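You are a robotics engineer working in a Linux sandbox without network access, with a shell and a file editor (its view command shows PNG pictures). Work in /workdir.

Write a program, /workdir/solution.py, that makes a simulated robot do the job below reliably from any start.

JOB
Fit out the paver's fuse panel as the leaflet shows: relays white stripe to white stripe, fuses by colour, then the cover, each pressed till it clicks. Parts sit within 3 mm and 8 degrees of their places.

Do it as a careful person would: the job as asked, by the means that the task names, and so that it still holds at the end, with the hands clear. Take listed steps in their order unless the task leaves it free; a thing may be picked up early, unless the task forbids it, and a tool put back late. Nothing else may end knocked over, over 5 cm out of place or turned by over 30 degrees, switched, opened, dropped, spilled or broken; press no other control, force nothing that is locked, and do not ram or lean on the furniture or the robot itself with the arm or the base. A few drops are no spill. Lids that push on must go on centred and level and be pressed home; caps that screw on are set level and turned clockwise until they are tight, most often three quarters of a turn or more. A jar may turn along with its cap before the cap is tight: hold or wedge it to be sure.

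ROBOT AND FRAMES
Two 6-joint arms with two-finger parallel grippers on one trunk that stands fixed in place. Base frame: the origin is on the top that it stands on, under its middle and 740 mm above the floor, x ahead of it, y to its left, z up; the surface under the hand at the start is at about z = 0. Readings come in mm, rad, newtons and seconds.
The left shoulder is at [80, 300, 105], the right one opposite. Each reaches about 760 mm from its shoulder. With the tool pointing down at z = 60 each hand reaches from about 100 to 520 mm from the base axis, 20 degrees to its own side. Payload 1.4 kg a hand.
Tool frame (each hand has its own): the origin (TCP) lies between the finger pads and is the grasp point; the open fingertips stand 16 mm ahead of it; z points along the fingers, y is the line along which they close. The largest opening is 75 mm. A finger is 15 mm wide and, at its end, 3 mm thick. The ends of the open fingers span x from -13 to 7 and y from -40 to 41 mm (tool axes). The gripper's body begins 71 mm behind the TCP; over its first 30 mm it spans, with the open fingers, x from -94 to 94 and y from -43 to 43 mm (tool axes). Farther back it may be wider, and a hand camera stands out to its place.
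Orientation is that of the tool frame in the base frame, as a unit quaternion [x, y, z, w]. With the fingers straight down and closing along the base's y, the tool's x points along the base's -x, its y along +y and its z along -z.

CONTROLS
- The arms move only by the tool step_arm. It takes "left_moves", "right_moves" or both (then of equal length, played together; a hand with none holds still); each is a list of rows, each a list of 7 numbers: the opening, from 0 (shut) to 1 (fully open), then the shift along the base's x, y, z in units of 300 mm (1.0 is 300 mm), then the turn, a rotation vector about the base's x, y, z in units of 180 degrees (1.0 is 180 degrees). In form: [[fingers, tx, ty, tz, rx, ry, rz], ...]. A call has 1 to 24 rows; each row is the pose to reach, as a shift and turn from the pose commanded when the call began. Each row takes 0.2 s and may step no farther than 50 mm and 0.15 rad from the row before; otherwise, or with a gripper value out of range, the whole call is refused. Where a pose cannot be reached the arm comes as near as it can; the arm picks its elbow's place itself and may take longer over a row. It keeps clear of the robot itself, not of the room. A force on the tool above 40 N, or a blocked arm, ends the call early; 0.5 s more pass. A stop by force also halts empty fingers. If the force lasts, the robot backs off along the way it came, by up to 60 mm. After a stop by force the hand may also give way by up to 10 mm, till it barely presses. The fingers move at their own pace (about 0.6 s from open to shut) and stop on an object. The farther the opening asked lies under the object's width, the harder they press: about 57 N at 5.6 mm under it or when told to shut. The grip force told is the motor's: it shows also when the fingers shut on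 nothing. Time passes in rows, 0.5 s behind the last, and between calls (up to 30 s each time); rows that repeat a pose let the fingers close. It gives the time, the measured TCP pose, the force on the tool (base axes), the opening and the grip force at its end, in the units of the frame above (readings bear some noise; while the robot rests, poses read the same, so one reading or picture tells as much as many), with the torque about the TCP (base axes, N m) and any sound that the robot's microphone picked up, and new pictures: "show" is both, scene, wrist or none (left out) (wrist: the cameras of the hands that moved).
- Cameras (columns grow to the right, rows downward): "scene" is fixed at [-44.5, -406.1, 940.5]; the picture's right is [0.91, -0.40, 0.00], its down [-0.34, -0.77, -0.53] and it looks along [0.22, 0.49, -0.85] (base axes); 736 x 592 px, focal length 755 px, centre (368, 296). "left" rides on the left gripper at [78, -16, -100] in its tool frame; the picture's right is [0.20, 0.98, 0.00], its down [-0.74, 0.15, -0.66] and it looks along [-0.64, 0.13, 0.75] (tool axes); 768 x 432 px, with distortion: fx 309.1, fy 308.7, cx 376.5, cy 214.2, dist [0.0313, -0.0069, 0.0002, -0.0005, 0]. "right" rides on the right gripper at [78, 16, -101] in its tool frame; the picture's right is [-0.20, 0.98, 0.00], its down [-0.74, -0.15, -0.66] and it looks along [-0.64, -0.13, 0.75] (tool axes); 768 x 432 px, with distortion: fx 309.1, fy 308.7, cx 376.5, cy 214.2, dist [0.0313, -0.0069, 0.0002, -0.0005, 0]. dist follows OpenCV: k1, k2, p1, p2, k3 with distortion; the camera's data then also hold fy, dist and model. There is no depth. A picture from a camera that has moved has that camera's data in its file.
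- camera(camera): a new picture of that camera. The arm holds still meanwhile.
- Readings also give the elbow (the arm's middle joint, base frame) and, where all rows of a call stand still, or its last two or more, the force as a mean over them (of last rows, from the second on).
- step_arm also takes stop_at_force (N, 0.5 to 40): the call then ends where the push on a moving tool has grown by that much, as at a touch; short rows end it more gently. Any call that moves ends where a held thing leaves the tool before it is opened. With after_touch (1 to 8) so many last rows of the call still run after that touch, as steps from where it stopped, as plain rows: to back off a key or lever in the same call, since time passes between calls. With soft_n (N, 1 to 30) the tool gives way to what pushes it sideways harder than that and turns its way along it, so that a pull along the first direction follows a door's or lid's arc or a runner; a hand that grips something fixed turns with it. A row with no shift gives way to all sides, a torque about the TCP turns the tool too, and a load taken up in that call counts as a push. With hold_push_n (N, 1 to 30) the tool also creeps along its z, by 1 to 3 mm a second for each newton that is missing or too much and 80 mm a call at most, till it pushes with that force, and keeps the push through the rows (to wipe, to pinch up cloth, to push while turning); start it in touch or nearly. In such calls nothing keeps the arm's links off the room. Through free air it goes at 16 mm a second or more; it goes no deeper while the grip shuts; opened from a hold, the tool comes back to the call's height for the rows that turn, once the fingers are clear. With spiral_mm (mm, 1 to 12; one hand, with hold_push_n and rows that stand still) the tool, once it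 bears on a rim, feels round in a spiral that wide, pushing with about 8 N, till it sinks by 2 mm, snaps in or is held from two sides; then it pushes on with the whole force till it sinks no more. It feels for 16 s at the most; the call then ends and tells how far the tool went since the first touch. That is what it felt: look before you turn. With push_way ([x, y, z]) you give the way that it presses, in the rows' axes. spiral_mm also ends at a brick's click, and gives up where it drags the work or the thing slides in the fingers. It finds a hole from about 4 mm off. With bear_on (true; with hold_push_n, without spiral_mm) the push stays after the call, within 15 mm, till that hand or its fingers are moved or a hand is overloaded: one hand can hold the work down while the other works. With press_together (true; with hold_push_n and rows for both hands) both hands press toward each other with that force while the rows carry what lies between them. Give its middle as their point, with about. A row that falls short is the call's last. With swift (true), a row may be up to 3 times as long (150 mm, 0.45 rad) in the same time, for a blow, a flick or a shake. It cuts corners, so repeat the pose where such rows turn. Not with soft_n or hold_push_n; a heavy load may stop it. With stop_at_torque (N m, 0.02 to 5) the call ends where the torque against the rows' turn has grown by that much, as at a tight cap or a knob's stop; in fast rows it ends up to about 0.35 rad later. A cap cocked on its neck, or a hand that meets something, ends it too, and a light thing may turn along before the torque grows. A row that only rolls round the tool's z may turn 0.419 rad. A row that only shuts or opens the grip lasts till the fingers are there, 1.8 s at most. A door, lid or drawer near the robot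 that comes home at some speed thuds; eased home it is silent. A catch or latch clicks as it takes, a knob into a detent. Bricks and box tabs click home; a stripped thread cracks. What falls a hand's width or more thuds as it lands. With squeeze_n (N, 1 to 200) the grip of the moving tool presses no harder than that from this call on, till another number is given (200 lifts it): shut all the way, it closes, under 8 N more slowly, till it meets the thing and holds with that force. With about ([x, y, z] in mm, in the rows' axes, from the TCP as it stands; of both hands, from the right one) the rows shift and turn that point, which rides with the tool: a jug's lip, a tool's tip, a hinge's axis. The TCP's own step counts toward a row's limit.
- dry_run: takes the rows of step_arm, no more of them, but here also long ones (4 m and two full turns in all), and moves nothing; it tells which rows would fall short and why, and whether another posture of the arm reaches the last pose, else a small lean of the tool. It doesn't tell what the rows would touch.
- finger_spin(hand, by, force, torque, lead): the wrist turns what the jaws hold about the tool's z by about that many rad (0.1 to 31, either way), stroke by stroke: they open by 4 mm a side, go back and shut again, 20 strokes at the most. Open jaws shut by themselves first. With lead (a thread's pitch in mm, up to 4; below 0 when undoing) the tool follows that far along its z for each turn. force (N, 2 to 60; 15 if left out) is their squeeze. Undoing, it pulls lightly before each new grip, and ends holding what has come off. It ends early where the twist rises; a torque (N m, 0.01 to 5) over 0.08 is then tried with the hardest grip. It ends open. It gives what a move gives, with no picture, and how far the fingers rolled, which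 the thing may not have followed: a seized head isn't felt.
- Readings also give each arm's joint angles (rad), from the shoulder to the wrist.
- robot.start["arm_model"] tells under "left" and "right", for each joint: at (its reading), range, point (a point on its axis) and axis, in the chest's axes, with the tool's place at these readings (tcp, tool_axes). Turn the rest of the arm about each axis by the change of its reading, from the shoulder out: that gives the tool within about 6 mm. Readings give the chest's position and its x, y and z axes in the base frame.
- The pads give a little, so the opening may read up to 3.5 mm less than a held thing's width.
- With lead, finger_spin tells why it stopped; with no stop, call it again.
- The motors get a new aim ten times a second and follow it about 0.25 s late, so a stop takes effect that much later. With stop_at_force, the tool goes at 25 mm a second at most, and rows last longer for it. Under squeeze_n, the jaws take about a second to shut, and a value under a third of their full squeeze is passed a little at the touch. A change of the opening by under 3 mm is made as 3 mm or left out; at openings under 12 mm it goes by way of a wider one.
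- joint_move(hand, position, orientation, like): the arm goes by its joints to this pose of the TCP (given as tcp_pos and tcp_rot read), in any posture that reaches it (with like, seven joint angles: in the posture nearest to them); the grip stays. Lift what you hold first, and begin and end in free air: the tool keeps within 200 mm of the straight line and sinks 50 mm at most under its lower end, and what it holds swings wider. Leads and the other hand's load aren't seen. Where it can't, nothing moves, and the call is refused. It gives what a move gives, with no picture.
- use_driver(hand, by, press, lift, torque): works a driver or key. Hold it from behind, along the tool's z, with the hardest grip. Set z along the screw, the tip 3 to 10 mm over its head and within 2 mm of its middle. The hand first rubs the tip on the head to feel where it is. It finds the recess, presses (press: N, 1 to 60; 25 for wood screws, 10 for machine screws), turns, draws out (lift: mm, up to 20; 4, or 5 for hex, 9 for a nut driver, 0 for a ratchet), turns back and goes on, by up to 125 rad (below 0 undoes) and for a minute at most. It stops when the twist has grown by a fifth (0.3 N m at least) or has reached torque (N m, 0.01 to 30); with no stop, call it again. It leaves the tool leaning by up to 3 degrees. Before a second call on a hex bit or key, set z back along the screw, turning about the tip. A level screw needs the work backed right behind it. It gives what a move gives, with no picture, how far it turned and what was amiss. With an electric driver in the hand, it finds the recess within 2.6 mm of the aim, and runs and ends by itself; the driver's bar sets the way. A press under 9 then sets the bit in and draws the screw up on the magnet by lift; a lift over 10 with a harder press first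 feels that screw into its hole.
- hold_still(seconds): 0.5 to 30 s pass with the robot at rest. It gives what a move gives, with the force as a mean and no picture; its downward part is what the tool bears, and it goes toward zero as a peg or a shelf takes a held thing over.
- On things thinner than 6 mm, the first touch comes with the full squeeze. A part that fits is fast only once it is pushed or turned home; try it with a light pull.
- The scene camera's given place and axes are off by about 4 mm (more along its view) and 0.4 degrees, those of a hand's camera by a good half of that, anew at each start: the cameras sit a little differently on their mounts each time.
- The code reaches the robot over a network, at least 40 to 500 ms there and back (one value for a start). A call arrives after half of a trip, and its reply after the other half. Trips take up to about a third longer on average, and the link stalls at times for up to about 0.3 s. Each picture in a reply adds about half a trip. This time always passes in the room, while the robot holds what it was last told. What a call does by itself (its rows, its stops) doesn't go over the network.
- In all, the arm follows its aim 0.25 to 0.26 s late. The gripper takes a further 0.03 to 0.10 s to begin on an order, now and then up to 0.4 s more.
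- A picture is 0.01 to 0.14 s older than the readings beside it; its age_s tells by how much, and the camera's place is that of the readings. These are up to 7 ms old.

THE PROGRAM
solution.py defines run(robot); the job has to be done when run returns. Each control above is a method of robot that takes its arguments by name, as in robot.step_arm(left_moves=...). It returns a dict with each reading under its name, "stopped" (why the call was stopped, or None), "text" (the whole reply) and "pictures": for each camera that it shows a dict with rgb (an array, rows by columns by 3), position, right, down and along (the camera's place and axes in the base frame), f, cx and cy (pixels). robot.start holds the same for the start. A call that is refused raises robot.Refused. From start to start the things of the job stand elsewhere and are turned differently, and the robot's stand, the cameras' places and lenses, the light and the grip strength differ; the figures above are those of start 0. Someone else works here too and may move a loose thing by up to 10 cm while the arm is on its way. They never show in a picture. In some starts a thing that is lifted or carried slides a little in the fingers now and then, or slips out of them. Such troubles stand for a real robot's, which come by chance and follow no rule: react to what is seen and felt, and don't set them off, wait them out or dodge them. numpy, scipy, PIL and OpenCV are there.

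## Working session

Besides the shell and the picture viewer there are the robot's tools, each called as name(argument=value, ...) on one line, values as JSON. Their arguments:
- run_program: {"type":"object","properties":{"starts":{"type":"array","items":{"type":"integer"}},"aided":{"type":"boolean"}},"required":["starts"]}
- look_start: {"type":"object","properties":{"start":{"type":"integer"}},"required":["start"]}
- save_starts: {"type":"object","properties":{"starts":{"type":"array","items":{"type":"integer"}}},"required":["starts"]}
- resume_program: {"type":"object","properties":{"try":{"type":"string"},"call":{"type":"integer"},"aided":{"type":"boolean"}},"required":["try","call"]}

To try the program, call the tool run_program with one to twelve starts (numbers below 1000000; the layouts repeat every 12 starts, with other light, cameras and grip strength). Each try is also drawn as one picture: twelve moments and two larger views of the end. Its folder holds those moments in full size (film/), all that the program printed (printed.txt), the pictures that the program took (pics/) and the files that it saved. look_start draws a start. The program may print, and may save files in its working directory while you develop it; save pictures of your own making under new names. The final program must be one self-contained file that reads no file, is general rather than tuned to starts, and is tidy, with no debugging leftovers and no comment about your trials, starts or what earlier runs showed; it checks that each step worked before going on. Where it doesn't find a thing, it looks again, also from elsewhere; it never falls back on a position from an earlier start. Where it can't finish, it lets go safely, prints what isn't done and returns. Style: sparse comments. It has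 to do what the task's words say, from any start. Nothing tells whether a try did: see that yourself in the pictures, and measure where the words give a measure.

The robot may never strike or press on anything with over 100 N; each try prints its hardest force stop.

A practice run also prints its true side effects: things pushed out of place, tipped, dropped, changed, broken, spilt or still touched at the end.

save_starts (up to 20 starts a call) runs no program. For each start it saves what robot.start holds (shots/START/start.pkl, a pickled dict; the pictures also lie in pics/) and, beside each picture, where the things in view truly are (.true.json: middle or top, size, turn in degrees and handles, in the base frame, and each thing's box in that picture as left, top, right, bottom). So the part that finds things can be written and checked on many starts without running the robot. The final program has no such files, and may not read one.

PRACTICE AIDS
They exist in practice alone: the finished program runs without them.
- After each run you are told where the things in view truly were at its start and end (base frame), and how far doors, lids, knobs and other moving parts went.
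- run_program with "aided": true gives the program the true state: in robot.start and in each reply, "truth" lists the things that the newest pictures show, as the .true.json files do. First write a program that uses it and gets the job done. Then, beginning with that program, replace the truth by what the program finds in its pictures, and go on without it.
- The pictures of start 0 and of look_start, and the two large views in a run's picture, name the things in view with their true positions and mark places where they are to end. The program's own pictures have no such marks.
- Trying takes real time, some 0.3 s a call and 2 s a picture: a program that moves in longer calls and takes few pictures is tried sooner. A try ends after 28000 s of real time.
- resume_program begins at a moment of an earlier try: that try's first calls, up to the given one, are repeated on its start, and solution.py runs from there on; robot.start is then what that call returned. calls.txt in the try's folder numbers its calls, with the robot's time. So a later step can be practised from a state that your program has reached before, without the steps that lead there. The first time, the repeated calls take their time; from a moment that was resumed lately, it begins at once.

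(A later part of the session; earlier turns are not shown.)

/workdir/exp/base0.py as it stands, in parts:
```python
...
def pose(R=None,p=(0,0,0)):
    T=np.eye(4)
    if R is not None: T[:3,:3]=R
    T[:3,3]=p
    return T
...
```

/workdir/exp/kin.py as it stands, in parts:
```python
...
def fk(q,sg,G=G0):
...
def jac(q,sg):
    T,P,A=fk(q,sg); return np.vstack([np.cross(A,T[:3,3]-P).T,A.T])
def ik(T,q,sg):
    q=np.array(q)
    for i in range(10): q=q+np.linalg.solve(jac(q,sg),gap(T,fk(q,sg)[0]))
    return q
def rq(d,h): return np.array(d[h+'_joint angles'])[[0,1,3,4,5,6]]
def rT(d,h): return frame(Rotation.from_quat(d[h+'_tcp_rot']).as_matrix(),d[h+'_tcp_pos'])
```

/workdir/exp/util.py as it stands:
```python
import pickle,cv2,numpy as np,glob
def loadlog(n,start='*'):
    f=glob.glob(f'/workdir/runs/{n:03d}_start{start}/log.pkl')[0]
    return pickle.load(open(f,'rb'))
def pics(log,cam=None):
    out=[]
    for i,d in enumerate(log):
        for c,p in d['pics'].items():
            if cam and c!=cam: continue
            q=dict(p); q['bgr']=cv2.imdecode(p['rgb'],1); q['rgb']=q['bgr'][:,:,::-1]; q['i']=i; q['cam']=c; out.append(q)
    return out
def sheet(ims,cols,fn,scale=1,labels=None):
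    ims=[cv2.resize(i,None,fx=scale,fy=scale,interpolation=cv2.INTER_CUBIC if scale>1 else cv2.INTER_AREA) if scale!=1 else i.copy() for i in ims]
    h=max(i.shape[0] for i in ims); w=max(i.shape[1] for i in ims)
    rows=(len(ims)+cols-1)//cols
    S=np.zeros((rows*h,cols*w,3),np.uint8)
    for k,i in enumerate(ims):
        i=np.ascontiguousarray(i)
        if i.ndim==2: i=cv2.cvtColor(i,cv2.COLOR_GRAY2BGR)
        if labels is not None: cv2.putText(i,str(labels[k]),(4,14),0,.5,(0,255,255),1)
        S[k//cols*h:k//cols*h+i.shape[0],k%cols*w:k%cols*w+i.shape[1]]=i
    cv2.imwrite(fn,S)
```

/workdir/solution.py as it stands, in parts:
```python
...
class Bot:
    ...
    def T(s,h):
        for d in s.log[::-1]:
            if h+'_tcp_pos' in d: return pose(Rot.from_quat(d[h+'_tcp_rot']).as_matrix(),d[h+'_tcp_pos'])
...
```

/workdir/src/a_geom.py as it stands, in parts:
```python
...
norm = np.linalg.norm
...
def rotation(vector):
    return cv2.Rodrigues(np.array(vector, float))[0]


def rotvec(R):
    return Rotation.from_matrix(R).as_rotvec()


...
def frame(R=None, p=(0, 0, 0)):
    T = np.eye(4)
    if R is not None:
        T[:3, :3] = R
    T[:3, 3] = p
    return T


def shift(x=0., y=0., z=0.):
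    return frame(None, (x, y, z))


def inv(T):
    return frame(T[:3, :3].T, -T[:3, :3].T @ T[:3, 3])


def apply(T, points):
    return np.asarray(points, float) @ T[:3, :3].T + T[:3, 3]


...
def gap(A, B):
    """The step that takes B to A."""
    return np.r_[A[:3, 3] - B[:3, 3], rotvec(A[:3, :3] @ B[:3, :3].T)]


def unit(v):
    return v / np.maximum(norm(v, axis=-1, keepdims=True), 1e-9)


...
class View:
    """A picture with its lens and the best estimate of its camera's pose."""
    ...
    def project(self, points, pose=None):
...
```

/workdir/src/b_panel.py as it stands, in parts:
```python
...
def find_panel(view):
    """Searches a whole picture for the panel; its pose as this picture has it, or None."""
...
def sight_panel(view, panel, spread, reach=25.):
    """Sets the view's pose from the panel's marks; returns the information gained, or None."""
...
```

View /workdir/v/a.png

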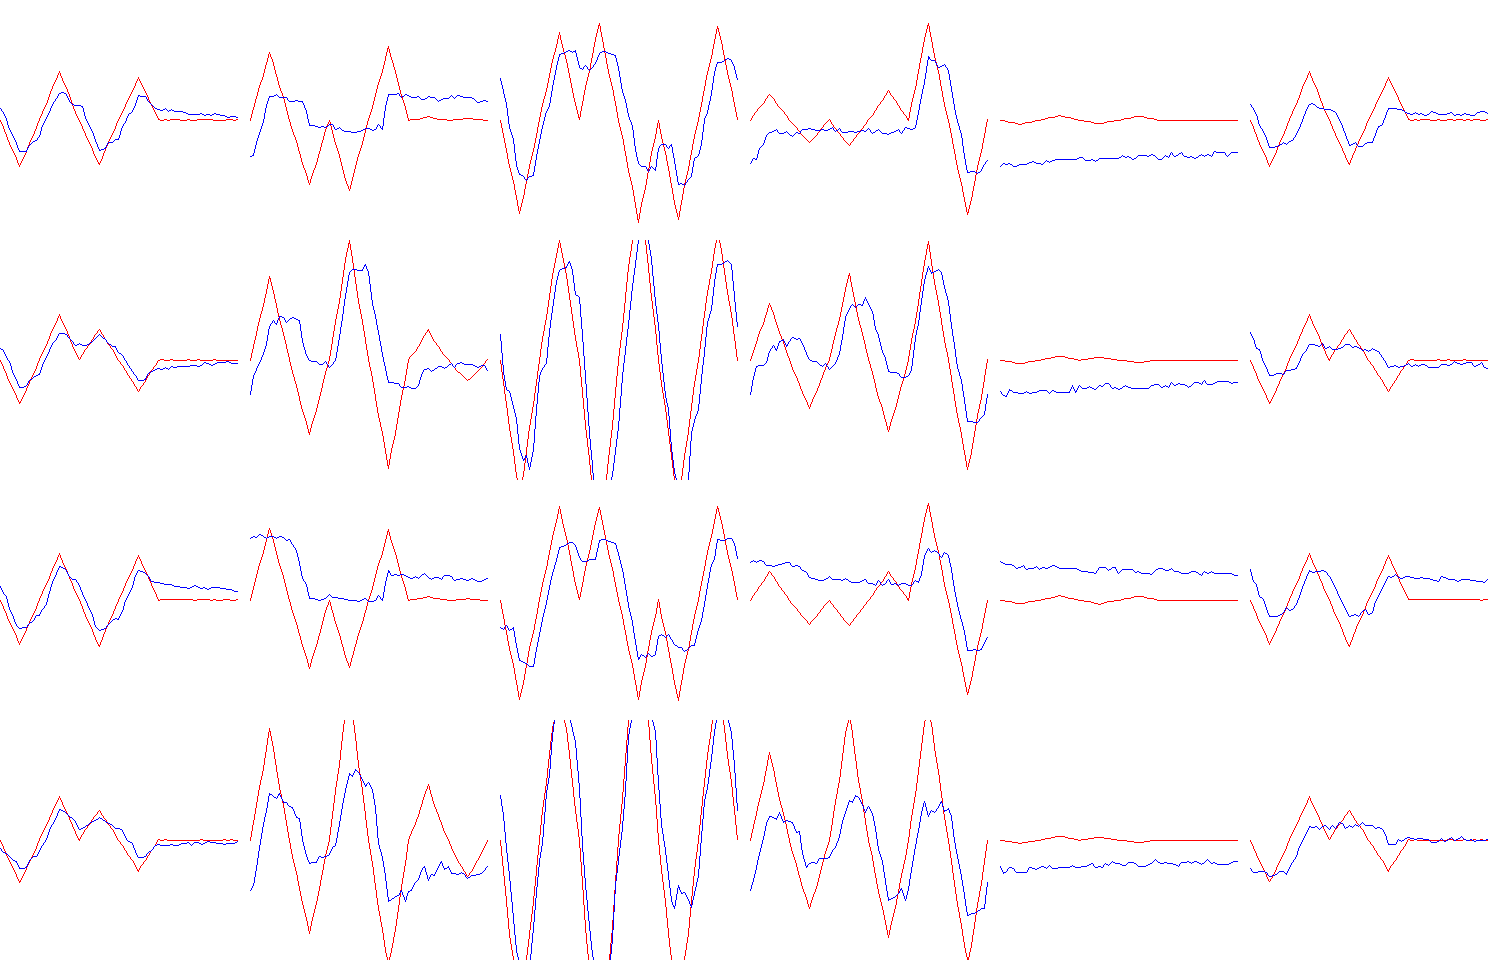

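```bash
cd /workdir; cat > exp/t3.py <<'EOF'
exec(open('exp/kin.py').read())
log=loadlog(5,14); h='right'; sg=-1
D=[d for d in log if h in d.get('cmd',{})]
Q=np.array([ik(rT(d,h),rq(d,h),sg) for d in D]); C=np.array([ik(d['cmd'][h],rq(d,h),sg) for d in D])
for i in range(31,66):
    d=D[i]; W=np.r_[d[h+'_force'],np.array(d[h+'_moment'])*1000]
    print(np.degrees(C[i]-C[31])[:4],np.degrees(Q[i]-Q[i-1])[:4],np.degrees(C[i]-Q[i])[:4],(jac(Q[i],sg).T@W/1000)[:4])
for s in (13,14,23):
  log=loadlog(5,s)
  for h,sg in (('left',1),('right',-1)):
    D=[d for d in log if h in d.get('cmd',{})]
    Q=np.array([ik(rT(d,h),rq(d,h),sg) for d in D]); C=np.array([ik(d['cmd'][h],rq(d,h),sg) for d in D])
    tau=np.array([jac(q,sg).T@np.r_[d[h+'_force'],np.array(d[h+'_moment'])*1000]/1000 for q,d in zip(Q,D)])
    t=''
    for j in range(6):
        p=np.polyfit(C[:,j]-Q[:,j],tau[:,j],1); t+=' | %.1f %.2f r%.2f'%(p[0],p[1],np.std(tau[:,j]-np.polyval(p,C[:,j]-Q[:,j])))
    print(s,h,t)
EOF
python3 exp/t3.py
```

```text
[0. 0. 0. 0.] [  1.77  25.54 -30.52   2.27] [ 0.24  1.45 -1.28  1.44] [0.1  1.74 3.36 3.  ]
[-0.2   0.49 -0.86  0.37] [-0.13  0.15 -0.57  0.29] [ 0.16  1.79 -1.58  1.52] [-0.08  1.81  3.55  3.22]
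[-0.41  0.99 -1.76  0.76] [-0.04  0.48 -0.94  0.38] [-0.01  1.82 -1.53  1.53] [0.04 1.83 3.5  3.17]
[-0.61  1.51 -2.69  1.17] [-0.07  0.61 -0.78  0.39] [-0.14  1.73 -1.68  1.55] [0.06 2.03 3.56 3.14]
[-0.81  2.05 -3.65  1.59] [-0.11  0.65 -1.24  0.42] [-0.23  1.61 -1.41  1.54] [0.55 1.86 3.58 3.37]
[-1.01  2.61 -4.66  2.04] [-0.04  0.42 -0.92  0.43] [-0.4   1.75 -1.5   1.56] [0.47 2.05 3.59 3.27]
[-1.2   3.19 -5.72  2.5 ] [-0.22  0.46 -0.66  0.2 ] [-0.38  1.87 -1.89  1.83] [0.54 2.2  3.66 3.26]
[-1.01  2.61 -4.66  2.04] [ 0.01 -0.08  0.12 -0.04] [-0.19  1.37 -0.95  1.4 ] [0.68 2.02 3.   2.51]
[-0.81  2.05 -3.65  1.59] [ 0.04 -0.04  0.08 -0.04] [-0.03  0.85 -0.03  0.99] [ 0.   -0.36 -0.29 -0.14]
[-0.61  1.51 -2.69  1.17] [ 0.2   0.15 -0.11  0.19] [-0.02  0.17  1.05  0.38] [-0.43 -1.02 -1.28 -0.97]
[-0.41  0.99 -1.76  0.76] [ 0.11 -0.26  1.23 -0.3 ] [ 0.07 -0.08  0.74  0.27] [ 0.15 -1.18 -1.75 -1.47]
[-0.2   0.49 -0.86  0.37] [0.01 0.01 1.   0.08] [ 0.26 -0.59  0.64 -0.19] [-0.15 -1.54 -2.35 -1.95]
[ 0. -0.  0. -0.] [ 0.13 -0.12  0.9  -0.04] [ 0.33 -0.96  0.61 -0.53] [-0.41 -1.37 -2.4  -2.12]
[ 0.2  -0.47  0.84 -0.36] [ 0.18 -0.04  0.5  -0.04] [ 0.35 -1.39  0.95 -0.84] [ 0.07 -1.53 -2.75 -2.43]
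[ 0.41 -0.94  1.65 -0.7 ] [ 0.16 -0.26  1.46 -0.28] [ 0.39 -1.59  0.3  -0.91] [-0.14 -1.61 -3.36 -3.07]
[ 0.62 -1.38  2.43 -1.03] [ 0.27 -0.03  0.48  0.03] [ 0.33 -2.01  0.6  -1.27] [-0.13 -1.09 -3.11 -3.12]
[ 0.82 -1.82  3.2  -1.36] [ 0.15 -0.6   1.14 -0.61] [ 0.39 -1.85  0.22 -0.98] [-0.24 -1.63 -3.53 -3.21]
[ 1.03 -2.25  3.94 -1.67] [ 0.22 -0.48  0.88 -0.4 ] [ 0.38 -1.8   0.08 -0.89] [-0.23 -1.21 -3.35 -3.25]
[ 1.24 -2.67  4.66 -1.97] [ 0.22 -0.23  0.12  0.11] [ 0.37 -2.    0.68 -1.29] [-0.33 -1.75 -3.68 -3.27]
[ 1.03 -2.25  3.94 -1.67] [-0.02  0.04 -0.08  0.03] [ 0.18 -1.62  0.04 -1.03] [-0.08 -0.43 -1.8  -1.89]
[ 0.82 -1.82  3.2  -1.36] [-0.09 -0.03  0.04 -0.02] [ 0.07 -1.17 -0.75 -0.7 ] [-0.43 -0.13 -1.5  -1.75]
[ 0.62 -1.38  2.43 -1.03] [-0.08  0.17 -0.3   0.13] [-0.06 -0.9  -1.21 -0.5 ] [0.08 1.69 1.48 0.63]
[ 0.41 -0.94  1.65 -0.7 ] [-0.07 -0.02 -0.48 -0.01] [-0.2  -0.44 -1.52 -0.16] [0.06 1.56 1.89 1.23]
[ 0.2  -0.47  0.84 -0.36] [-0.07  0.03 -0.37  0.02] [-0.34 -0.01 -1.95  0.16] [0.76 1.78 2.11 1.37]
[ 0.  0. -0.  0.] [-0.23  0.05 -1.32  0.03] [-0.31  0.42 -1.47  0.49] [0.27 1.55 2.25 1.73]
[ 0.14  0.69 -1.23  0.54] [ 0.02  0.2  -1.64  0.2 ] [-0.19  0.91 -1.06  0.83] [0.49 1.28 2.28 2.  ]
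[ 0.29  1.41 -2.51  1.11] [ 0.05  0.04 -1.11  0.08] [-0.09  1.58 -1.23  1.32] [0.33 1.99 3.7  3.37]
[ 0.43  2.16 -3.86  1.71] [ 0.08  0.61 -1.18  0.31] [-0.03  1.72 -1.4   1.61] [0.25 1.63 2.89 2.6 ]
[ 0.57  2.95 -5.29  2.35] [ 0.08  0.55 -0.81  0.42] [ 0.03  1.95 -2.01  1.83] [-0.07  2.5   4.    3.48]
[ 0.71  3.78 -6.8   3.03] [ 0.    0.43 -0.77  0.27] [ 0.17  2.36 -2.76  2.25] [0.24 2.55 3.86 3.29]
[ 0.85  4.66 -8.42  3.78] [ 0.09  0.48 -0.81  0.34] [ 0.21  2.76 -3.57  2.65] [-0.2   2.27  3.83  3.51]
[ 0.71  3.78 -6.8   3.03] [-0.06 -0.08  0.14 -0.06] [ 0.13  1.96 -2.09  1.97] [0.26 0.35 1.29 1.47]
[ 0.57  2.95 -5.29  2.35] [-0.06  0.18 -0.32  0.21] [ 0.05  0.95 -0.26  1.07] [ 0.43 -1.15 -0.79 -0.23]
[ 0.43  2.16 -3.86  1.71] [-0.06 -0.06  0.8  -0.07] [-0.03  0.22  0.37  0.51] [-0.38 -1.42 -1.8  -1.4 ]
[ 0.29  1.41 -2.51  1.11] [-0.06 -0.2   1.43 -0.18] [-0.12 -0.33  0.29  0.08] [-0.04 -1.14 -1.96 -1.79]
13 left  | -44.3 0.03 r0.31 | 29.5 0.31 r0.57 | -113.3 -0.32 r0.84 | 48.3 -0.11 r1.17 | -3.6 -0.03 r0.20 | -10.6 0.02 r0.09
13 right  | -48.7 -0.01 r0.32 | 50.3 0.37 r1.00 | -131.2 0.54 r1.39 | 87.2 0.46 r1.48 | -0.3 -0.05 r0.15 | -7.9 -0.02 r0.16
14 left  | -45.5 -0.01 r0.27 | 30.5 0.42 r0.62 | -122.3 -0.26 r0.64 | 54.7 0.18 r1.14 | 0.5 0.06 r0.18 | -11.5 -0.04 r0.10
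14 right  | -23.7 0.03 r0.34 | 21.6 0.13 r1.09 | -23.3 0.01 r2.19 | 34.9 0.02 r1.75 | -1.5 -0.05 r0.13 | -6.6 -0.03 r0.14
23 left  | -27.2 -0.00 r0.33 | 17.3 0.33 r1.17 | -18.7 -0.35 r2.38 | 13.5 -0.92 r2.17 | -6.8 0.00 r0.16 | -3.4 0.00 r0.16
23 right  | -41.0 0.02 r0.22 | 33.7 0.27 r0.53 | -114.1 -0.29 r0.71 | 36.0 0.26 r1.20 | -0.6 0.06 r0.19 | -8.0 -0.01 r0.09
```

```bash
cd /workdir; cat > exp/t4.py <<'EOF'
exec(open('exp/kin.py').read())
PAN={13:(335,50),14:(335,50),23:(335,-50)}
out={}
for s in (13,14,23):
  log=loadlog(5,s); Tp=shift(*PAN[s],0)
  for h,sg in (('left',1),('right',-1)):
    R=[]
    for p in pics(log,h)[1:]:
        d=log[p['i']]; v=View(p); T=find_panel(v)
        if T is None: continue
        v.pose=Tp@inv(T)@v.pose
        info=sight_panel(v,Tp,np.r_[[30]*3,[.2]*3],10)
        if info is None: continue
        q=ik(rT(d,h),rq(d,h),sg)
        R.append(dict(q=q,c=ik(d['cmd'][h],q,sg),cam=v.pose,info=info,read=v.read,T=rT(d,h),n=len(v.marks[0]),i=p['i'],W=np.r_[d[h+'_force'],np.array(d[h+'_moment'])*1000]))
    out[s,h]=R; print(s,h,len(R),np.median([r['n'] for r in R]),np.median([np.sqrt(np.diag(np.linalg.inv(r['info']))) for r in R],0)*[1,1,1,57,57,57])
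    print('  mount',np.mean([(inv(r['T'])@r['read'])[:3,3] for r in R],0),np.std([(inv(r['T'])@r['read'])[:3,3] for r in R],0))
pickle.dump(out,open('exp/cal.pkl','wb'))
EOF
python3 exp/t4.py
```

```text
13 left 30 17.0 [0.5  0.39 0.45 0.08 0.13 0.06]
  mount [ 77.31 -15.32 -99.7 ] [0.57 0.49 0.28]
13 right 29 16.0 [0.41 0.31 0.44 0.07 0.12 0.05]
  mount [  77.55   14.99 -100.9 ] [0.75 0.49 0.45]
14 left 30 18.0 [0.45 0.34 0.42 0.07 0.12 0.05]
  mount [ 77.66 -15.78 -99.99] [0.34 0.44 0.23]
14 right 30 17.0 [0.36 0.3  0.41 0.06 0.11 0.05]
  mount [  77.96   15.44 -100.83] [0.48 0.28 0.23]
23 left 22 18.0 [0.43 0.31 0.42 0.08 0.12 0.05]
  mount [  78.78  -15.86 -100.25] [0.31 0.6  0.19]
23 right 30 18.5 [0.35 0.25 0.35 0.06 0.11 0.05]
  mount [  77.3    16.41 -100.57] [0.24 0.54 0.21]
```

```bash
cd /workdir; cat > exp/t5.py <<'EOF'
exec(open('exp/kin.py').read())
cal=pickle.load(open('exp/cal.pkl','rb'))
def grav(q,sg):
    T,P,A=fk(q,sg)
    pts=[(P[1]+P[2])/2,(P[2]+P[3])/2,P[4],apply(T,(-44,0,-100))]; m=[1.47,.98,.87,.9]; last=[1,2,3,5]
    tau=np.zeros(6)
    for x,mm,l in zip(pts,m,last):
        for j in range(l+1): tau[j]+=A[j]@np.cross(x-P[j],[0,0,-9.81e-3*mm])
    return tau
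def feats(r,sg,kinds):
    q=r['q']; T,P,A=fk(q,sg); c=r['read'][:3,3]; J=np.vstack([np.cross(A,c-P).T,A.T]); tau=grav(q,sg)
    F=[];S=[];N=[]
    def add(v,s,n): F.append(v);S.append(s);N.append(n)
    d=np.radians(1)
    for j in range(6): add(J[:,j]*d,3,f'o{j}')
    for i in range(3): add(np.r_[T[:3,i],0,0,0],3,f'mp{i}')
    for i in range(3): add(np.r_[0,0,0,T[:3,i]]*d,.5,f'mr{i}')
    for i in range(3): add(np.eye(6)[i],3,f'bp{i}')
    if 'tilt' in kinds:
        for i in range(2): add(np.r_[np.cross(np.eye(3)[i],c-P[0]),np.eye(3)[i]]*d,1,f'bt{i}')
    if 'sag' in kinds:
        for j in range(1,5): add(J[:,j]*d*tau[j],1,f's{j}')
    if 'lash' in kinds:
        for j in range(6): add(J[:,j]*d*np.tanh((r['c'][j]-q[j])/.004),1,f'l{j}')
    if 'glash' in kinds:
        for j in range(1,6): add(J[:,j]*d*np.tanh(tau[j]/.05),1,f'g{j}')
    if 'gain' in kinds:
        for j in range(6): add(J[:,j]*d*(q[j]-[0,0,1.5,1,1.57,0][j]),2,f'k{j}')
    if 'harm' in kinds:
        for j in range(6):
            add(J[:,j]*d*np.sin(q[j]),1,f'hs{j}'); add(J[:,j]*d*np.cos(q[j]),1,f'hc{j}')
    if 'harm2' in kinds:
        for j in range(6):
            add(J[:,j]*d*np.sin(2*q[j]),1,f'2s{j}'); add(J[:,j]*d*np.cos(2*q[j]),1,f'2c{j}')
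    if 'len' in kinds:
        for j in (1,2,3): add(np.r_[unit(P[j+1]-P[j]),0,0,0],3,f'L{j}')
    return np.array(F).T,np.array(S),N
if __name__=='__main__':
 for kinds in ([],['sag'],['sag','lash'],['sag','glash'],['sag','gain'],['sag','harm'],['sag','harm2'],['sag','tilt'],['sag','len'],['sag','lash','glash','harm','harm2','tilt','len']):
  print(kinds); txt=''
  for (s,h),R in cal.items():
    sg=1 if h=='left' else -1
    F=[feats(r,sg,kinds) for r in R]; S=F[0][1]; N=F[0][2]; F=np.array([f[0] for f in F]); y=np.array([gap(r['cam'],r['read']) for r in R])
    W=np.array([np.linalg.inv(np.linalg.inv(r['info'])+np.diag([.4]*3+[.002]*3)**2) for r in R])
    H=np.einsum('nai,nab,nbj->nij',F,W,F); g=np.einsum('nai,nab,nb->ni',F,W,y); H0=np.diag(1/S**2)
    x=np.linalg.solve(H.sum(0)+H0,g.sum(0))
    e=np.array([y[i]-F[i]@np.linalg.solve(H.sum(0)-H[i]+H0,g.sum(0)-g[i]) for i in range(len(R))])
    txt+=' | %.2fmm %.2fdeg'%(np.sqrt((e[:,:3]**2).mean()),np.degrees(np.sqrt((e[:,3:]**2).mean())))
    if kinds==['sag','lash']: print('   ',' '.join(f'{n}={v:.2f}' for n,v in zip(N,x)))
  print(txt)
EOF
python3 exp/t5.py
```

```text
[]
 | 0.71mm 0.25deg | 1.15mm 0.22deg | 1.13mm 0.37deg | 0.82mm 0.20deg | 0.87mm 0.22deg | 0.65mm 0.18deg
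['sag']
 | 0.65mm 0.18deg | 0.97mm 0.22deg | 0.95mm 0.26deg | 0.79mm 0.18deg | 0.89mm 0.21deg | 0.62mm 0.17deg
['sag', 'lash']
    o0=0.44 o1=-0.33 o2=-1.26 o3=2.97 o4=1.95 o5=-5.00 mp0=-0.11 mp1=2.95 mp2=-3.85 mr0=-0.19 mr1=-0.05 mr2=-0.08 bp0=13.13 bp1=-4.81 bp2=-7.19 s1=0.03 s2=0.20 s3=0.41 s4=0.12 l0=-0.18 l1=-0.10 l2=-0.05 l3=-0.07 l4=-0.14 l5=-0.07
    o0=-0.12 o1=-0.47 o2=1.73 o3=2.34 o4=0.70 o5=-3.28 mp0=2.72 mp1=-0.34 mp2=-4.02 mr0=-0.11 mr1=0.04 mr2=-0.05 bp0=11.67 bp1=4.97 bp2=-9.00 s1=0.08 s2=-0.28 s3=0.76 s4=-0.38 l0=-0.19 l1=-0.03 l2=0.05 l3=-0.04 l4=-0.10 l5=-0.05
    o0=-0.13 o1=0.07 o2=-3.68 o3=2.33 o4=1.79 o5=-2.76 mp0=0.33 mp1=-1.44 mp2=-1.88 mr0=-0.27 mr1=-0.12 mr2=0.11 bp0=8.29 bp1=-4.63 bp2=-8.09 s1=0.06 s2=0.54 s3=0.41 s4=-0.52 l0=-0.13 l1=-0.10 l2=-0.05 l3=-0.08 l4=-0.11 l5=-0.07
    o0=0.61 o1=-0.16 o2=-1.45 o3=-1.92 o4=2.16 o5=-1.20 mp0=-2.17 mp1=-0.29 mp2=1.75 mr0=-0.12 mr1=-0.34 mr2=-0.05 bp0=-7.35 bp1=3.40 bp2=-5.95 s1=0.05 s2=0.16 s3=0.29 s4=0.33 l0=-0.20 l1=-0.04 l2=-0.00 l3=-0.04 l4=-0.11 l5=-0.07
    o0=0.29 o1=-0.27 o2=0.35 o3=3.35 o4=3.12 o5=2.05 mp0=2.49 mp1=-2.33 mp2=-2.71 mr0=-0.02 mr1=0.07 mr2=0.08 bp0=19.32 bp1=-5.84 bp2=-7.15 s1=0.02 s2=-0.01 s3=0.66 s4=-0.16 l0=-0.23 l1=-0.10 l2=0.03 l3=-0.03 l4=-0.08 l5=-0.11
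    o0=0.77 o1=-0.53 o2=-1.27 o3=1.97 o4=2.91 o5=0.48 mp0=1.04 mp1=-1.94 mp2=-1.42 mr0=-0.00 mr1=-0.01 mr2=0.13 bp0=11.97 bp1=1.82 bp2=-5.65 s1=0.08 s2=0.24 s3=0.18 s4=-0.34 l0=-0.18 l1=-0.10 l2=-0.04 l3=-0.03 l4=-0.12 l5=-0.10
 | 0.47mm 0.13deg | 0.81mm 0.19deg | 0.91mm 0.25deg | 0.61mm 0.13deg | 0.60mm 0.15deg | 0.46mm 0.14deg
['sag', 'glash']
 | 0.65mm 0.18deg | 0.95mm 0.22deg | 0.95mm 0.27deg | 0.81mm 0.18deg | 0.90mm 0.21deg | 0.62mm 0.17deg
['sag', 'gain']
 | 0.65mm 0.19deg | 0.96mm 0.21deg | 0.93mm 0.26deg | 0.79mm 0.18deg | 0.89mm 0.21deg | 0.63mm 0.17deg
['sag', 'harm']
 | 0.68mm 0.19deg | 0.96mm 0.21deg | 0.93mm 0.25deg | 0.79mm 0.18deg | 0.84mm 0.20deg | 0.64mm 0.17deg
['sag', 'harm2']
 | 0.70mm 0.19deg | 0.97mm 0.21deg | 0.92mm 0.25deg | 0.81mm 0.18deg | 0.83mm 0.21deg | 0.65mm 0.17deg
['sag', 'tilt']
 | 0.61mm 0.17deg | 0.67mm 0.16deg | 0.58mm 0.15deg | 0.58mm 0.15deg | 0.75mm 0.16deg | 0.56mm 0.14deg
['sag', 'len']
 | 0.66mm 0.18deg | 0.96mm 0.21deg | 0.94mm 0.25deg | 0.79mm 0.18deg | 0.91mm 0.21deg | 0.65mm 0.17deg
['sag', 'lash', 'glash', 'harm', 'harm2', 'tilt', 'len']
 | 0.44mm 0.11deg | 0.49mm 0.10deg | 0.41mm 0.10deg | 0.33mm 0.07deg | 0.54mm 0.12deg | 0.30mm 0.06deg
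```

```bash
cd /workdir; cat > exp/t6.py <<'EOF'
exec(open('exp/t5.py').read().split("if __name__")[0])
def true_cam(r,sg,x,kinds):
    q=r['q']; tau=grav(q,sg); d=np.radians(1)
    dq=x[:6]*d
    dq=dq+x[18:24]*d*np.tanh((r['c']-q)/.004)
    dq[1:5]+=x[24:28]*d*tau[1:5]
    if 'gain' in kinds: dq+=x[28:34]*d*(q-[0,0,1.5,1,1.57,0])
    if 'glash' in kinds: dq[1:]+=x[28:33]*d*np.tanh(tau[1:]/.05)
    T=fk(q+dq,sg)[0]@inv(fk(q,sg)[0])@r['read']@frame(rotation(x[6:9]*d),x[9:12])
    b=shift(60,300*sg,0)
    return b@frame(rotation(x[12:15]*d),x[15:18])@inv(b)@T
S=np.r_[[3]*6,[.3]*3,[3]*3,[1]*3,[20]*3,[.3]*6,[1]*4,[1]*6]
for kinds in ([],['gain'],['glash']):
  for (s,h),R in cal.items():
    sg=1 if h=='left' else -1
    L=[np.linalg.cholesky(np.linalg.inv(np.linalg.inv(r['info'])+np.diag([.25]*3+[.001]*3)**2)).T for r in R]
    f=lambda x: np.r_[np.concatenate([l@gap(r['cam'],true_cam(r,sg,x,kinds)) for l,r in zip(L,R)]),x/S]
    o=least_squares(f,np.zeros(34)); x=o.x; sd=np.sqrt(np.diag(np.linalg.inv(o.jac.T@o.jac)))
    e=np.array([gap(r['cam'],true_cam(r,sg,x,kinds)) for r in R])
    print(s,h,kinds,'cost %.0f'%o.cost,e.std(0)*[1,1,1,57,57,57], x[28:] if kinds else '')
    if not kinds: print('   off',x[:6],'mr',x[6:9],'mp',x[9:12],'\n   br',x[12:15],'bp',x[15:18],'lash',x[18:24],'sag',x[24:28])
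  print(sd)
EOF
python3 exp/t6.py
```

```text
13 left [] cost 77 [0.34 0.34 0.38 0.08 0.09 0.07] 
   off [ 0.49 -0.17 -0.62  3.19  1.76 -4.71] mr [-0.12  0.09  0.03] mp [ 3.3   2.02 -2.7 ] 
   br [ 0.02 -0.58 -0.05] bp [16.04 -4.34 -8.65] lash [-0.19 -0.09 -0.03 -0.08 -0.14 -0.07] sag [0.03 0.09 0.36 0.66]
13 right [] cost 92 [0.42 0.38 0.28 0.06 0.09 0.08] 
   off [-0.05 -0.27  0.98  2.47 -0.05 -3.  ] mr [0.12 0.19 0.14] mp [-0.88  0.56 -4.82] 
   br [-0.15 -1.29 -0.01] bp [ 18.06   4.38 -10.28] lash [-0.2  -0.07  0.01 -0.06 -0.1  -0.04] sag [ 0.07 -0.08  0.53  0.69]
14 left [] cost 86 [0.39 0.34 0.37 0.07 0.08 0.08] 
   off [ 0.13  0.7  -0.75  2.36  0.99 -2.29] mr [-0.08  0.03  0.11] mp [-0.83  0.9  -1.64] 
   br [ 0.21 -1.54 -0.01] bp [15.6  -2.45 -9.33] lash [-0.17 -0.08 -0.03 -0.08 -0.11 -0.07] sag [0.02 0.11 0.44 0.63]
14 right [] cost 57 [0.33 0.22 0.32 0.05 0.08 0.07] 
   off [ 0.55 -0.02 -0.4  -1.97  1.62 -1.02] mr [-0.26  0.16  0.12] mp [-0.05  0.48  3.14] 
   br [-0.17 -0.72  0.06] bp [-4.34  2.31 -6.3 ] lash [-0.19 -0.03 -0.01 -0.06 -0.1  -0.07] sag [0.04 0.02 0.3  0.59]
23 left [] cost 53 [0.34 0.3  0.34 0.09 0.08 0.06] 
   off [ 0.39 -0.14  0.38  3.87  2.38  2.33] mr [-0.02  0.1   0.1 ] mp [-1.56 -0.58 -4.05] 
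   br [-0.33 -1.03 -0.04] bp [25.09 -6.55 -9.77] lash [-0.21 -0.11 -0.01 -0.05 -0.08 -0.11] sag [ 0.05 -0.01  0.46  0.81]
23 right [] cost 50 [0.25 0.27 0.25 0.06 0.07 0.04] 
   off [0.63 0.31 0.56 2.05 2.41 0.71] mr [ 0.04 -0.03  0.04] mp [-2.17  0.76 -1.64] 
   br [ 0.3  -1.08  0.07] bp [15.83  2.29 -7.39] lash [-0.21 -0.08 -0.04 -0.05 -0.15 -0.1 ] sag [ 0.04 -0.03  0.34  0.57]
[0.95 0.14 0.44 0.13 0.05 0.3  0.03 0.19 0.22 0.64 0.36 0.34 0.08 0.08 0.95 0.39 0.32 0.66 0.01 0.02 0.01 0.01 0.01 0.01 0.01 0.07 0.08 0.2  1.   1.   1.   1.   1.
 1.  ]
13 left ['gain'] cost 70 [0.33 0.33 0.37 0.08 0.09 0.06] [ 0.   -0.02  0.05  0.65 -0.16 -0.06]
13 right ['gain'] cost 90 [0.41 0.39 0.26 0.07 0.08 0.08] [-0.13  0.05 -0.02 -0.12 -0.25 -0.01]
14 left ['gain'] cost 75 [0.38 0.3  0.37 0.06 0.08 0.07] [ 0.01 -0.    0.28  0.86 -0.25  0.05]
14 right ['gain'] cost 56 [0.32 0.23 0.32 0.05 0.07 0.07] [-0.04 -0.42  0.02 -0.03  0.23 -0.03]
23 left ['gain'] cost 51 [0.33 0.3  0.31 0.09 0.07 0.05] [-0.02  0.22 -0.07 -0.19 -0.51 -0.03]
23 right ['gain'] cost 46 [0.25 0.25 0.25 0.06 0.07 0.04] [ 0.    0.26  0.23  0.18 -0.34  0.03]
[0.95 0.55 0.71 0.24 0.06 0.3  0.04 0.19 0.22 0.64 0.4  0.37 0.08 0.09 0.95 0.43 0.35 0.97 0.01 0.02 0.01 0.01 0.01 0.01 0.08 0.11 0.13 0.79 0.07 0.65 0.09 0.18 0.43
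 0.03]
13 left ['glash'] cost 66 [0.3  0.32 0.39 0.07 0.08 0.07] [-0.02 -0.01  0.13  0.03  0.    0.  ]
13 right ['glash'] cost 84 [0.4  0.34 0.28 0.07 0.08 0.08] [-0.03  0.11  0.2   0.12  0.    0.  ]
14 left ['glash'] cost 70 [0.35 0.29 0.36 0.06 0.08 0.08] [ 0.07 -0.02  0.15  0.02  0.    0.  ]
14 right ['glash'] cost 52 [0.33 0.21 0.3  0.05 0.07 0.06] [-0.   -0.03  0.1   0.09  0.    0.  ]
23 left ['glash'] cost 53 [0.34 0.3  0.34 0.09 0.08 0.06] [-0.02  0.04  0.02  0.04  0.    0.  ]
23 right ['glash'] cost 38 [0.2  0.25 0.26 0.05 0.07 0.04] [0.03 0.03 1.19 0.03 0.   0.  ]
[0.95 0.96 1.03 0.25 0.05 0.3  0.04 0.19 0.22 0.64 0.36 0.34 0.08 0.08 0.95 0.4  0.33 0.67 0.01 0.02 0.01 0.01 0.01 0.01 0.01 0.07 0.08 0.35 0.95 0.95 0.24 0.04 1.
 1.  ]
```

```bash
cd /workdir
python3 - <<'EOF'
exec(open('exp/kin.py').read())
P=pics(loadlog(3),'left')
c=lambda k,x,y,s=55: P[k]['bgr'][max(0,y-s):max(0,y-s)+2*s,max(0,x-s):max(0,x-s)+2*s]
ims=[c(14,132,88),c(14,85,175),c(15,125,100),c(15,258,50),c(15,495,188),c(11,145,70),c(9,45,115),c(9,210,160),c(4,690,55),c(3,590,50),c(6,110,115),c(13,395,72)]
sheet(ims,4,'v/a.png',scale=3.5)
ims=[]
for s in (13,14,23):
    log=loadlog(5,s)
    for p in pics(log)[3:]:
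        v=View(p)
        for x in {13:[(183,190),(77,54),(187,57)],14:[(176,208),(141,-8),(237,142)],23:[(106,80),(219,-22),(114,-55)]}[s]:
            X=np.array([*x,14.]); u=v.project(X); d=norm(X-v.pose[:3,3])
            if d<190 and 70<u[0]<700 and 60<u[1]<200 and abs(u[0]-374)>(u[1]-100)*.7: ims.append(p['bgr'][int(u[1])-60:int(u[1])+60,int(u[0])-60:int(u[0])+60])
print(len(ims)); sheet(ims[:15],5,'v/b.png',scale=2.6)
EOF
```

```text
1
```

View /workdir/v/a.png

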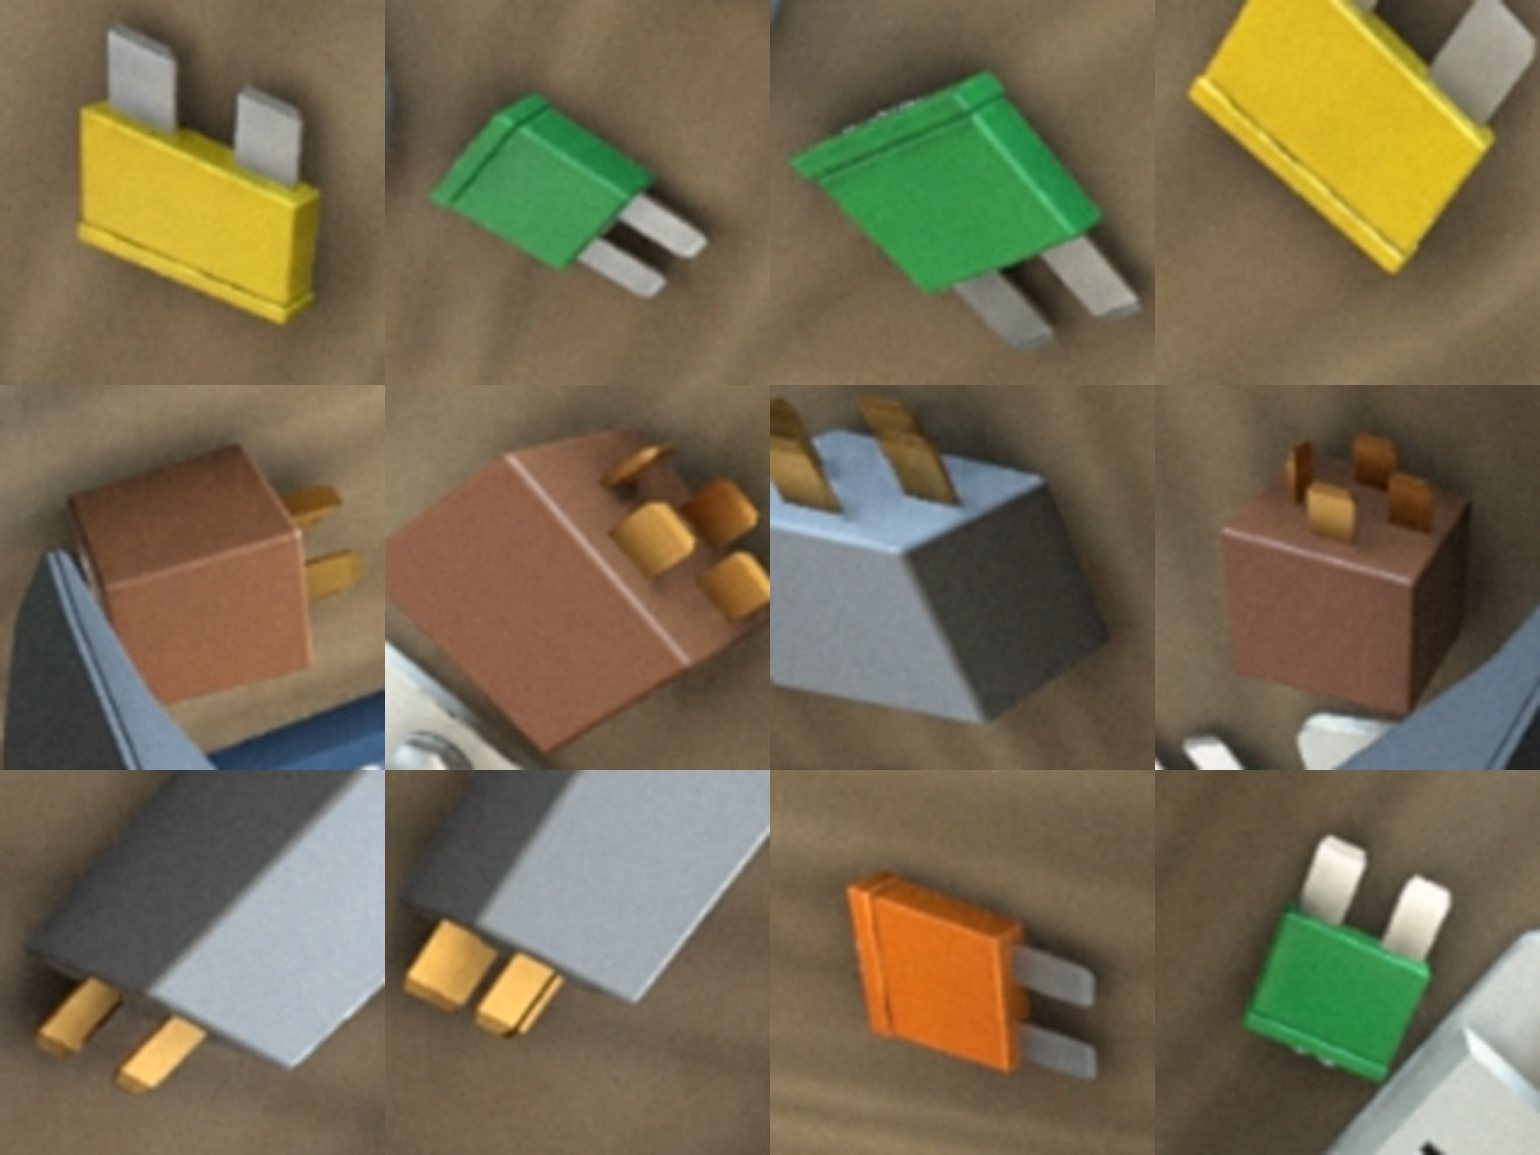

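View /workdir/v/b.png

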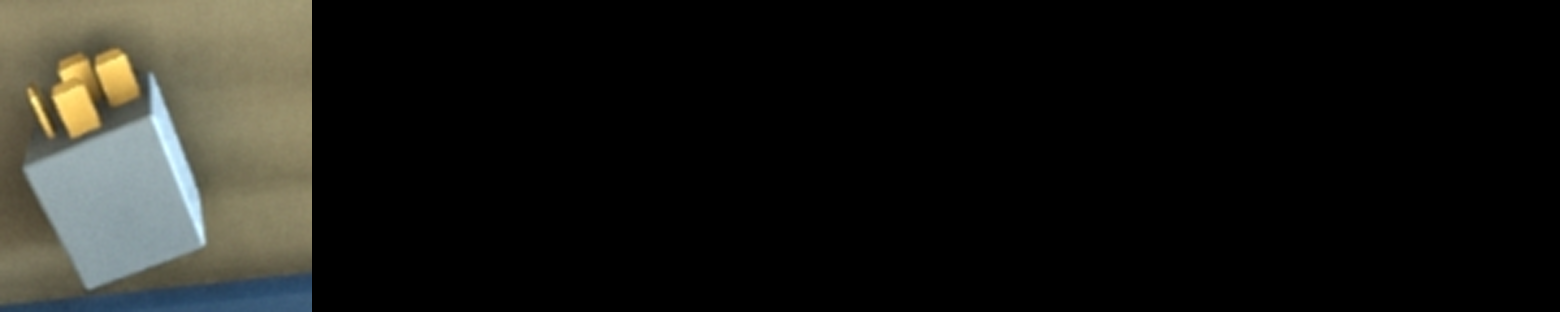

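```bash
cd /workdir; python3 - <<'EOF'
exec(open('exp/t6.py').read().split("S=np.r_")[0])
import glob
print({tuple(pickle.load(open(f,'rb'))['arm_model'][h]['point'][0]) for f in glob.glob('shots/*/start.pkl') for h in ('left','right')})
S=np.r_[[3]*6,[.3]*3,[3]*3,[1]*3,[20]*3,[.3]*6,[1]*4,[1]*6]
for (s,h),R in cal.items():
    sg=1 if h=='left' else -1
    log=loadlog(5,s)
    M=[inv(r['T'])@r['read'] for r in R]; M0=frame(Rotation.from_matrix([m[:3,:3] for m in M]).mean().as_matrix(),np.mean([m[:3,3] for m in M],0))
    A=np.vstack([np.c_[r['T'][:3,:3],np.eye(3)] for r in R]); y=np.concatenate([r['read'][:3,3]-r['T'][:3,3] for r in R]); x=np.linalg.lstsq(A,y,rcond=None)[0]
    print(s,h,x,(A@x-y).std(), np.degrees(np.std([rotvec(m[:3,:3]@M0[:3,:3].T) for m in M],0)))
    for mode in (0,1,2):
        R2=[dict(r,read=r['T']@M0) if mode==1 else dict(r,read=fk(rq(log[r['i']],h),sg)[0]@M0) if mode==2 else r for r in R]
        L=[np.linalg.cholesky(np.linalg.inv(np.linalg.inv(r['info'])+np.diag([.25]*3+[.001]*3)**2)).T for r in R]
        f=lambda x: np.r_[np.concatenate([l@gap(r['cam'],true_cam(r,sg,x,[])) for l,r in zip(L,R2)]),x/S]
        o=least_squares(f,np.zeros(34)); x=o.x; print('   ',mode,round(o.cost),x[9:12],x[12:18])
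EOF
```

```text
{(60.0, 300.0, -40.9), (60.0, -300.0, -40.9)}
13 left [  78.04  -16.19 -100.71    1.31    0.32   -1.01] 0.18991820002709422 [0.06 0.04 0.04]
    0 77 [ 3.3   2.02 -2.7 ] [ 0.02 -0.58 -0.05 16.04 -4.34 -8.65]
    1 83 [ 2.64  2.13 -4.14] [ 0.01 -0.5  -0.06 17.53 -4.23 -9.3 ]
    2 79 [ 2.68  1.92 -4.19] [ 0.03 -0.55 -0.06 17.9  -3.87 -8.54]
13 right [  78.24   16.27 -100.45    1.29   -1.09    0.63] 0.16685058183667276 [0.06 0.07 0.05]
    0 92 [-0.88  0.56 -4.82] [ -0.15  -1.29  -0.01  18.06   4.38 -10.28]
    1 90 [ 0.21 -0.44 -5.12] [-0.2  -1.28 -0.01 19.    3.25 -9.25]
    2 117 [ 0.28 -0.43 -5.1 ] [-0.2  -1.23 -0.01 18.97  2.88 -8.72]
14 left [  78.22  -16.31 -100.59    0.91    0.2    -0.57] 0.1786259157961122 [0.04 0.04 0.05]
    0 86 [-0.83  0.9  -1.64] [ 0.21 -1.54 -0.01 15.6  -2.45 -9.33]
    1 99 [-1.3   0.78 -2.49] [  0.14  -1.53  -0.01  16.38  -2.48 -10.05]
    2 114 [-1.35  1.06 -2.75] [ 0.28 -1.49 -0.01 16.28 -2.16 -9.56]
14 right [  78.13   16.23 -100.45    0.58   -0.76    0.38] 0.19017796516040208 [0.05 0.05 0.04]
    0 57 [-0.05  0.48  3.14] [-0.17 -0.72  0.06 -4.34  2.31 -6.3 ]
    1 72 [0.66 0.05 3.02] [-0.19 -0.71  0.06 -3.91  1.58 -5.7 ]
    2 92 [ 0.43 -0.11  3.31] [-0.12 -0.8   0.07 -3.23  1.53 -6.03]
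23 left [  78.24  -16.17 -100.67   -0.22    0.76   -0.58] 0.18003887158179221 [0.08 0.06 0.05]
    0 53 [-1.56 -0.58 -4.05] [-0.33 -1.03 -0.04 25.09 -6.55 -9.77]
    1 57 [-2.    0.36 -4.25] [ -0.11  -0.94  -0.04  24.38  -5.41 -10.42]
    2 85 [-2.1   0.36 -4.25] [  0.06  -0.87  -0.03  23.8   -4.97 -10.18]
23 right [  78.25   16.17 -100.34    0.64    0.72    0.63] 0.17161819794931765 [0.06 0.04 0.05]
    0 50 [-2.17  0.76 -1.64] [ 0.3  -1.08  0.07 15.83  2.29 -7.39]
    1 66 [-2.62 -0.22 -1.79] [ 0.44 -1.14  0.08 16.74  3.28 -6.72]
    2 76 [-2.53 -0.24 -1.91] [ 0.46 -1.13  0.08 16.67  3.28 -6.65]
```

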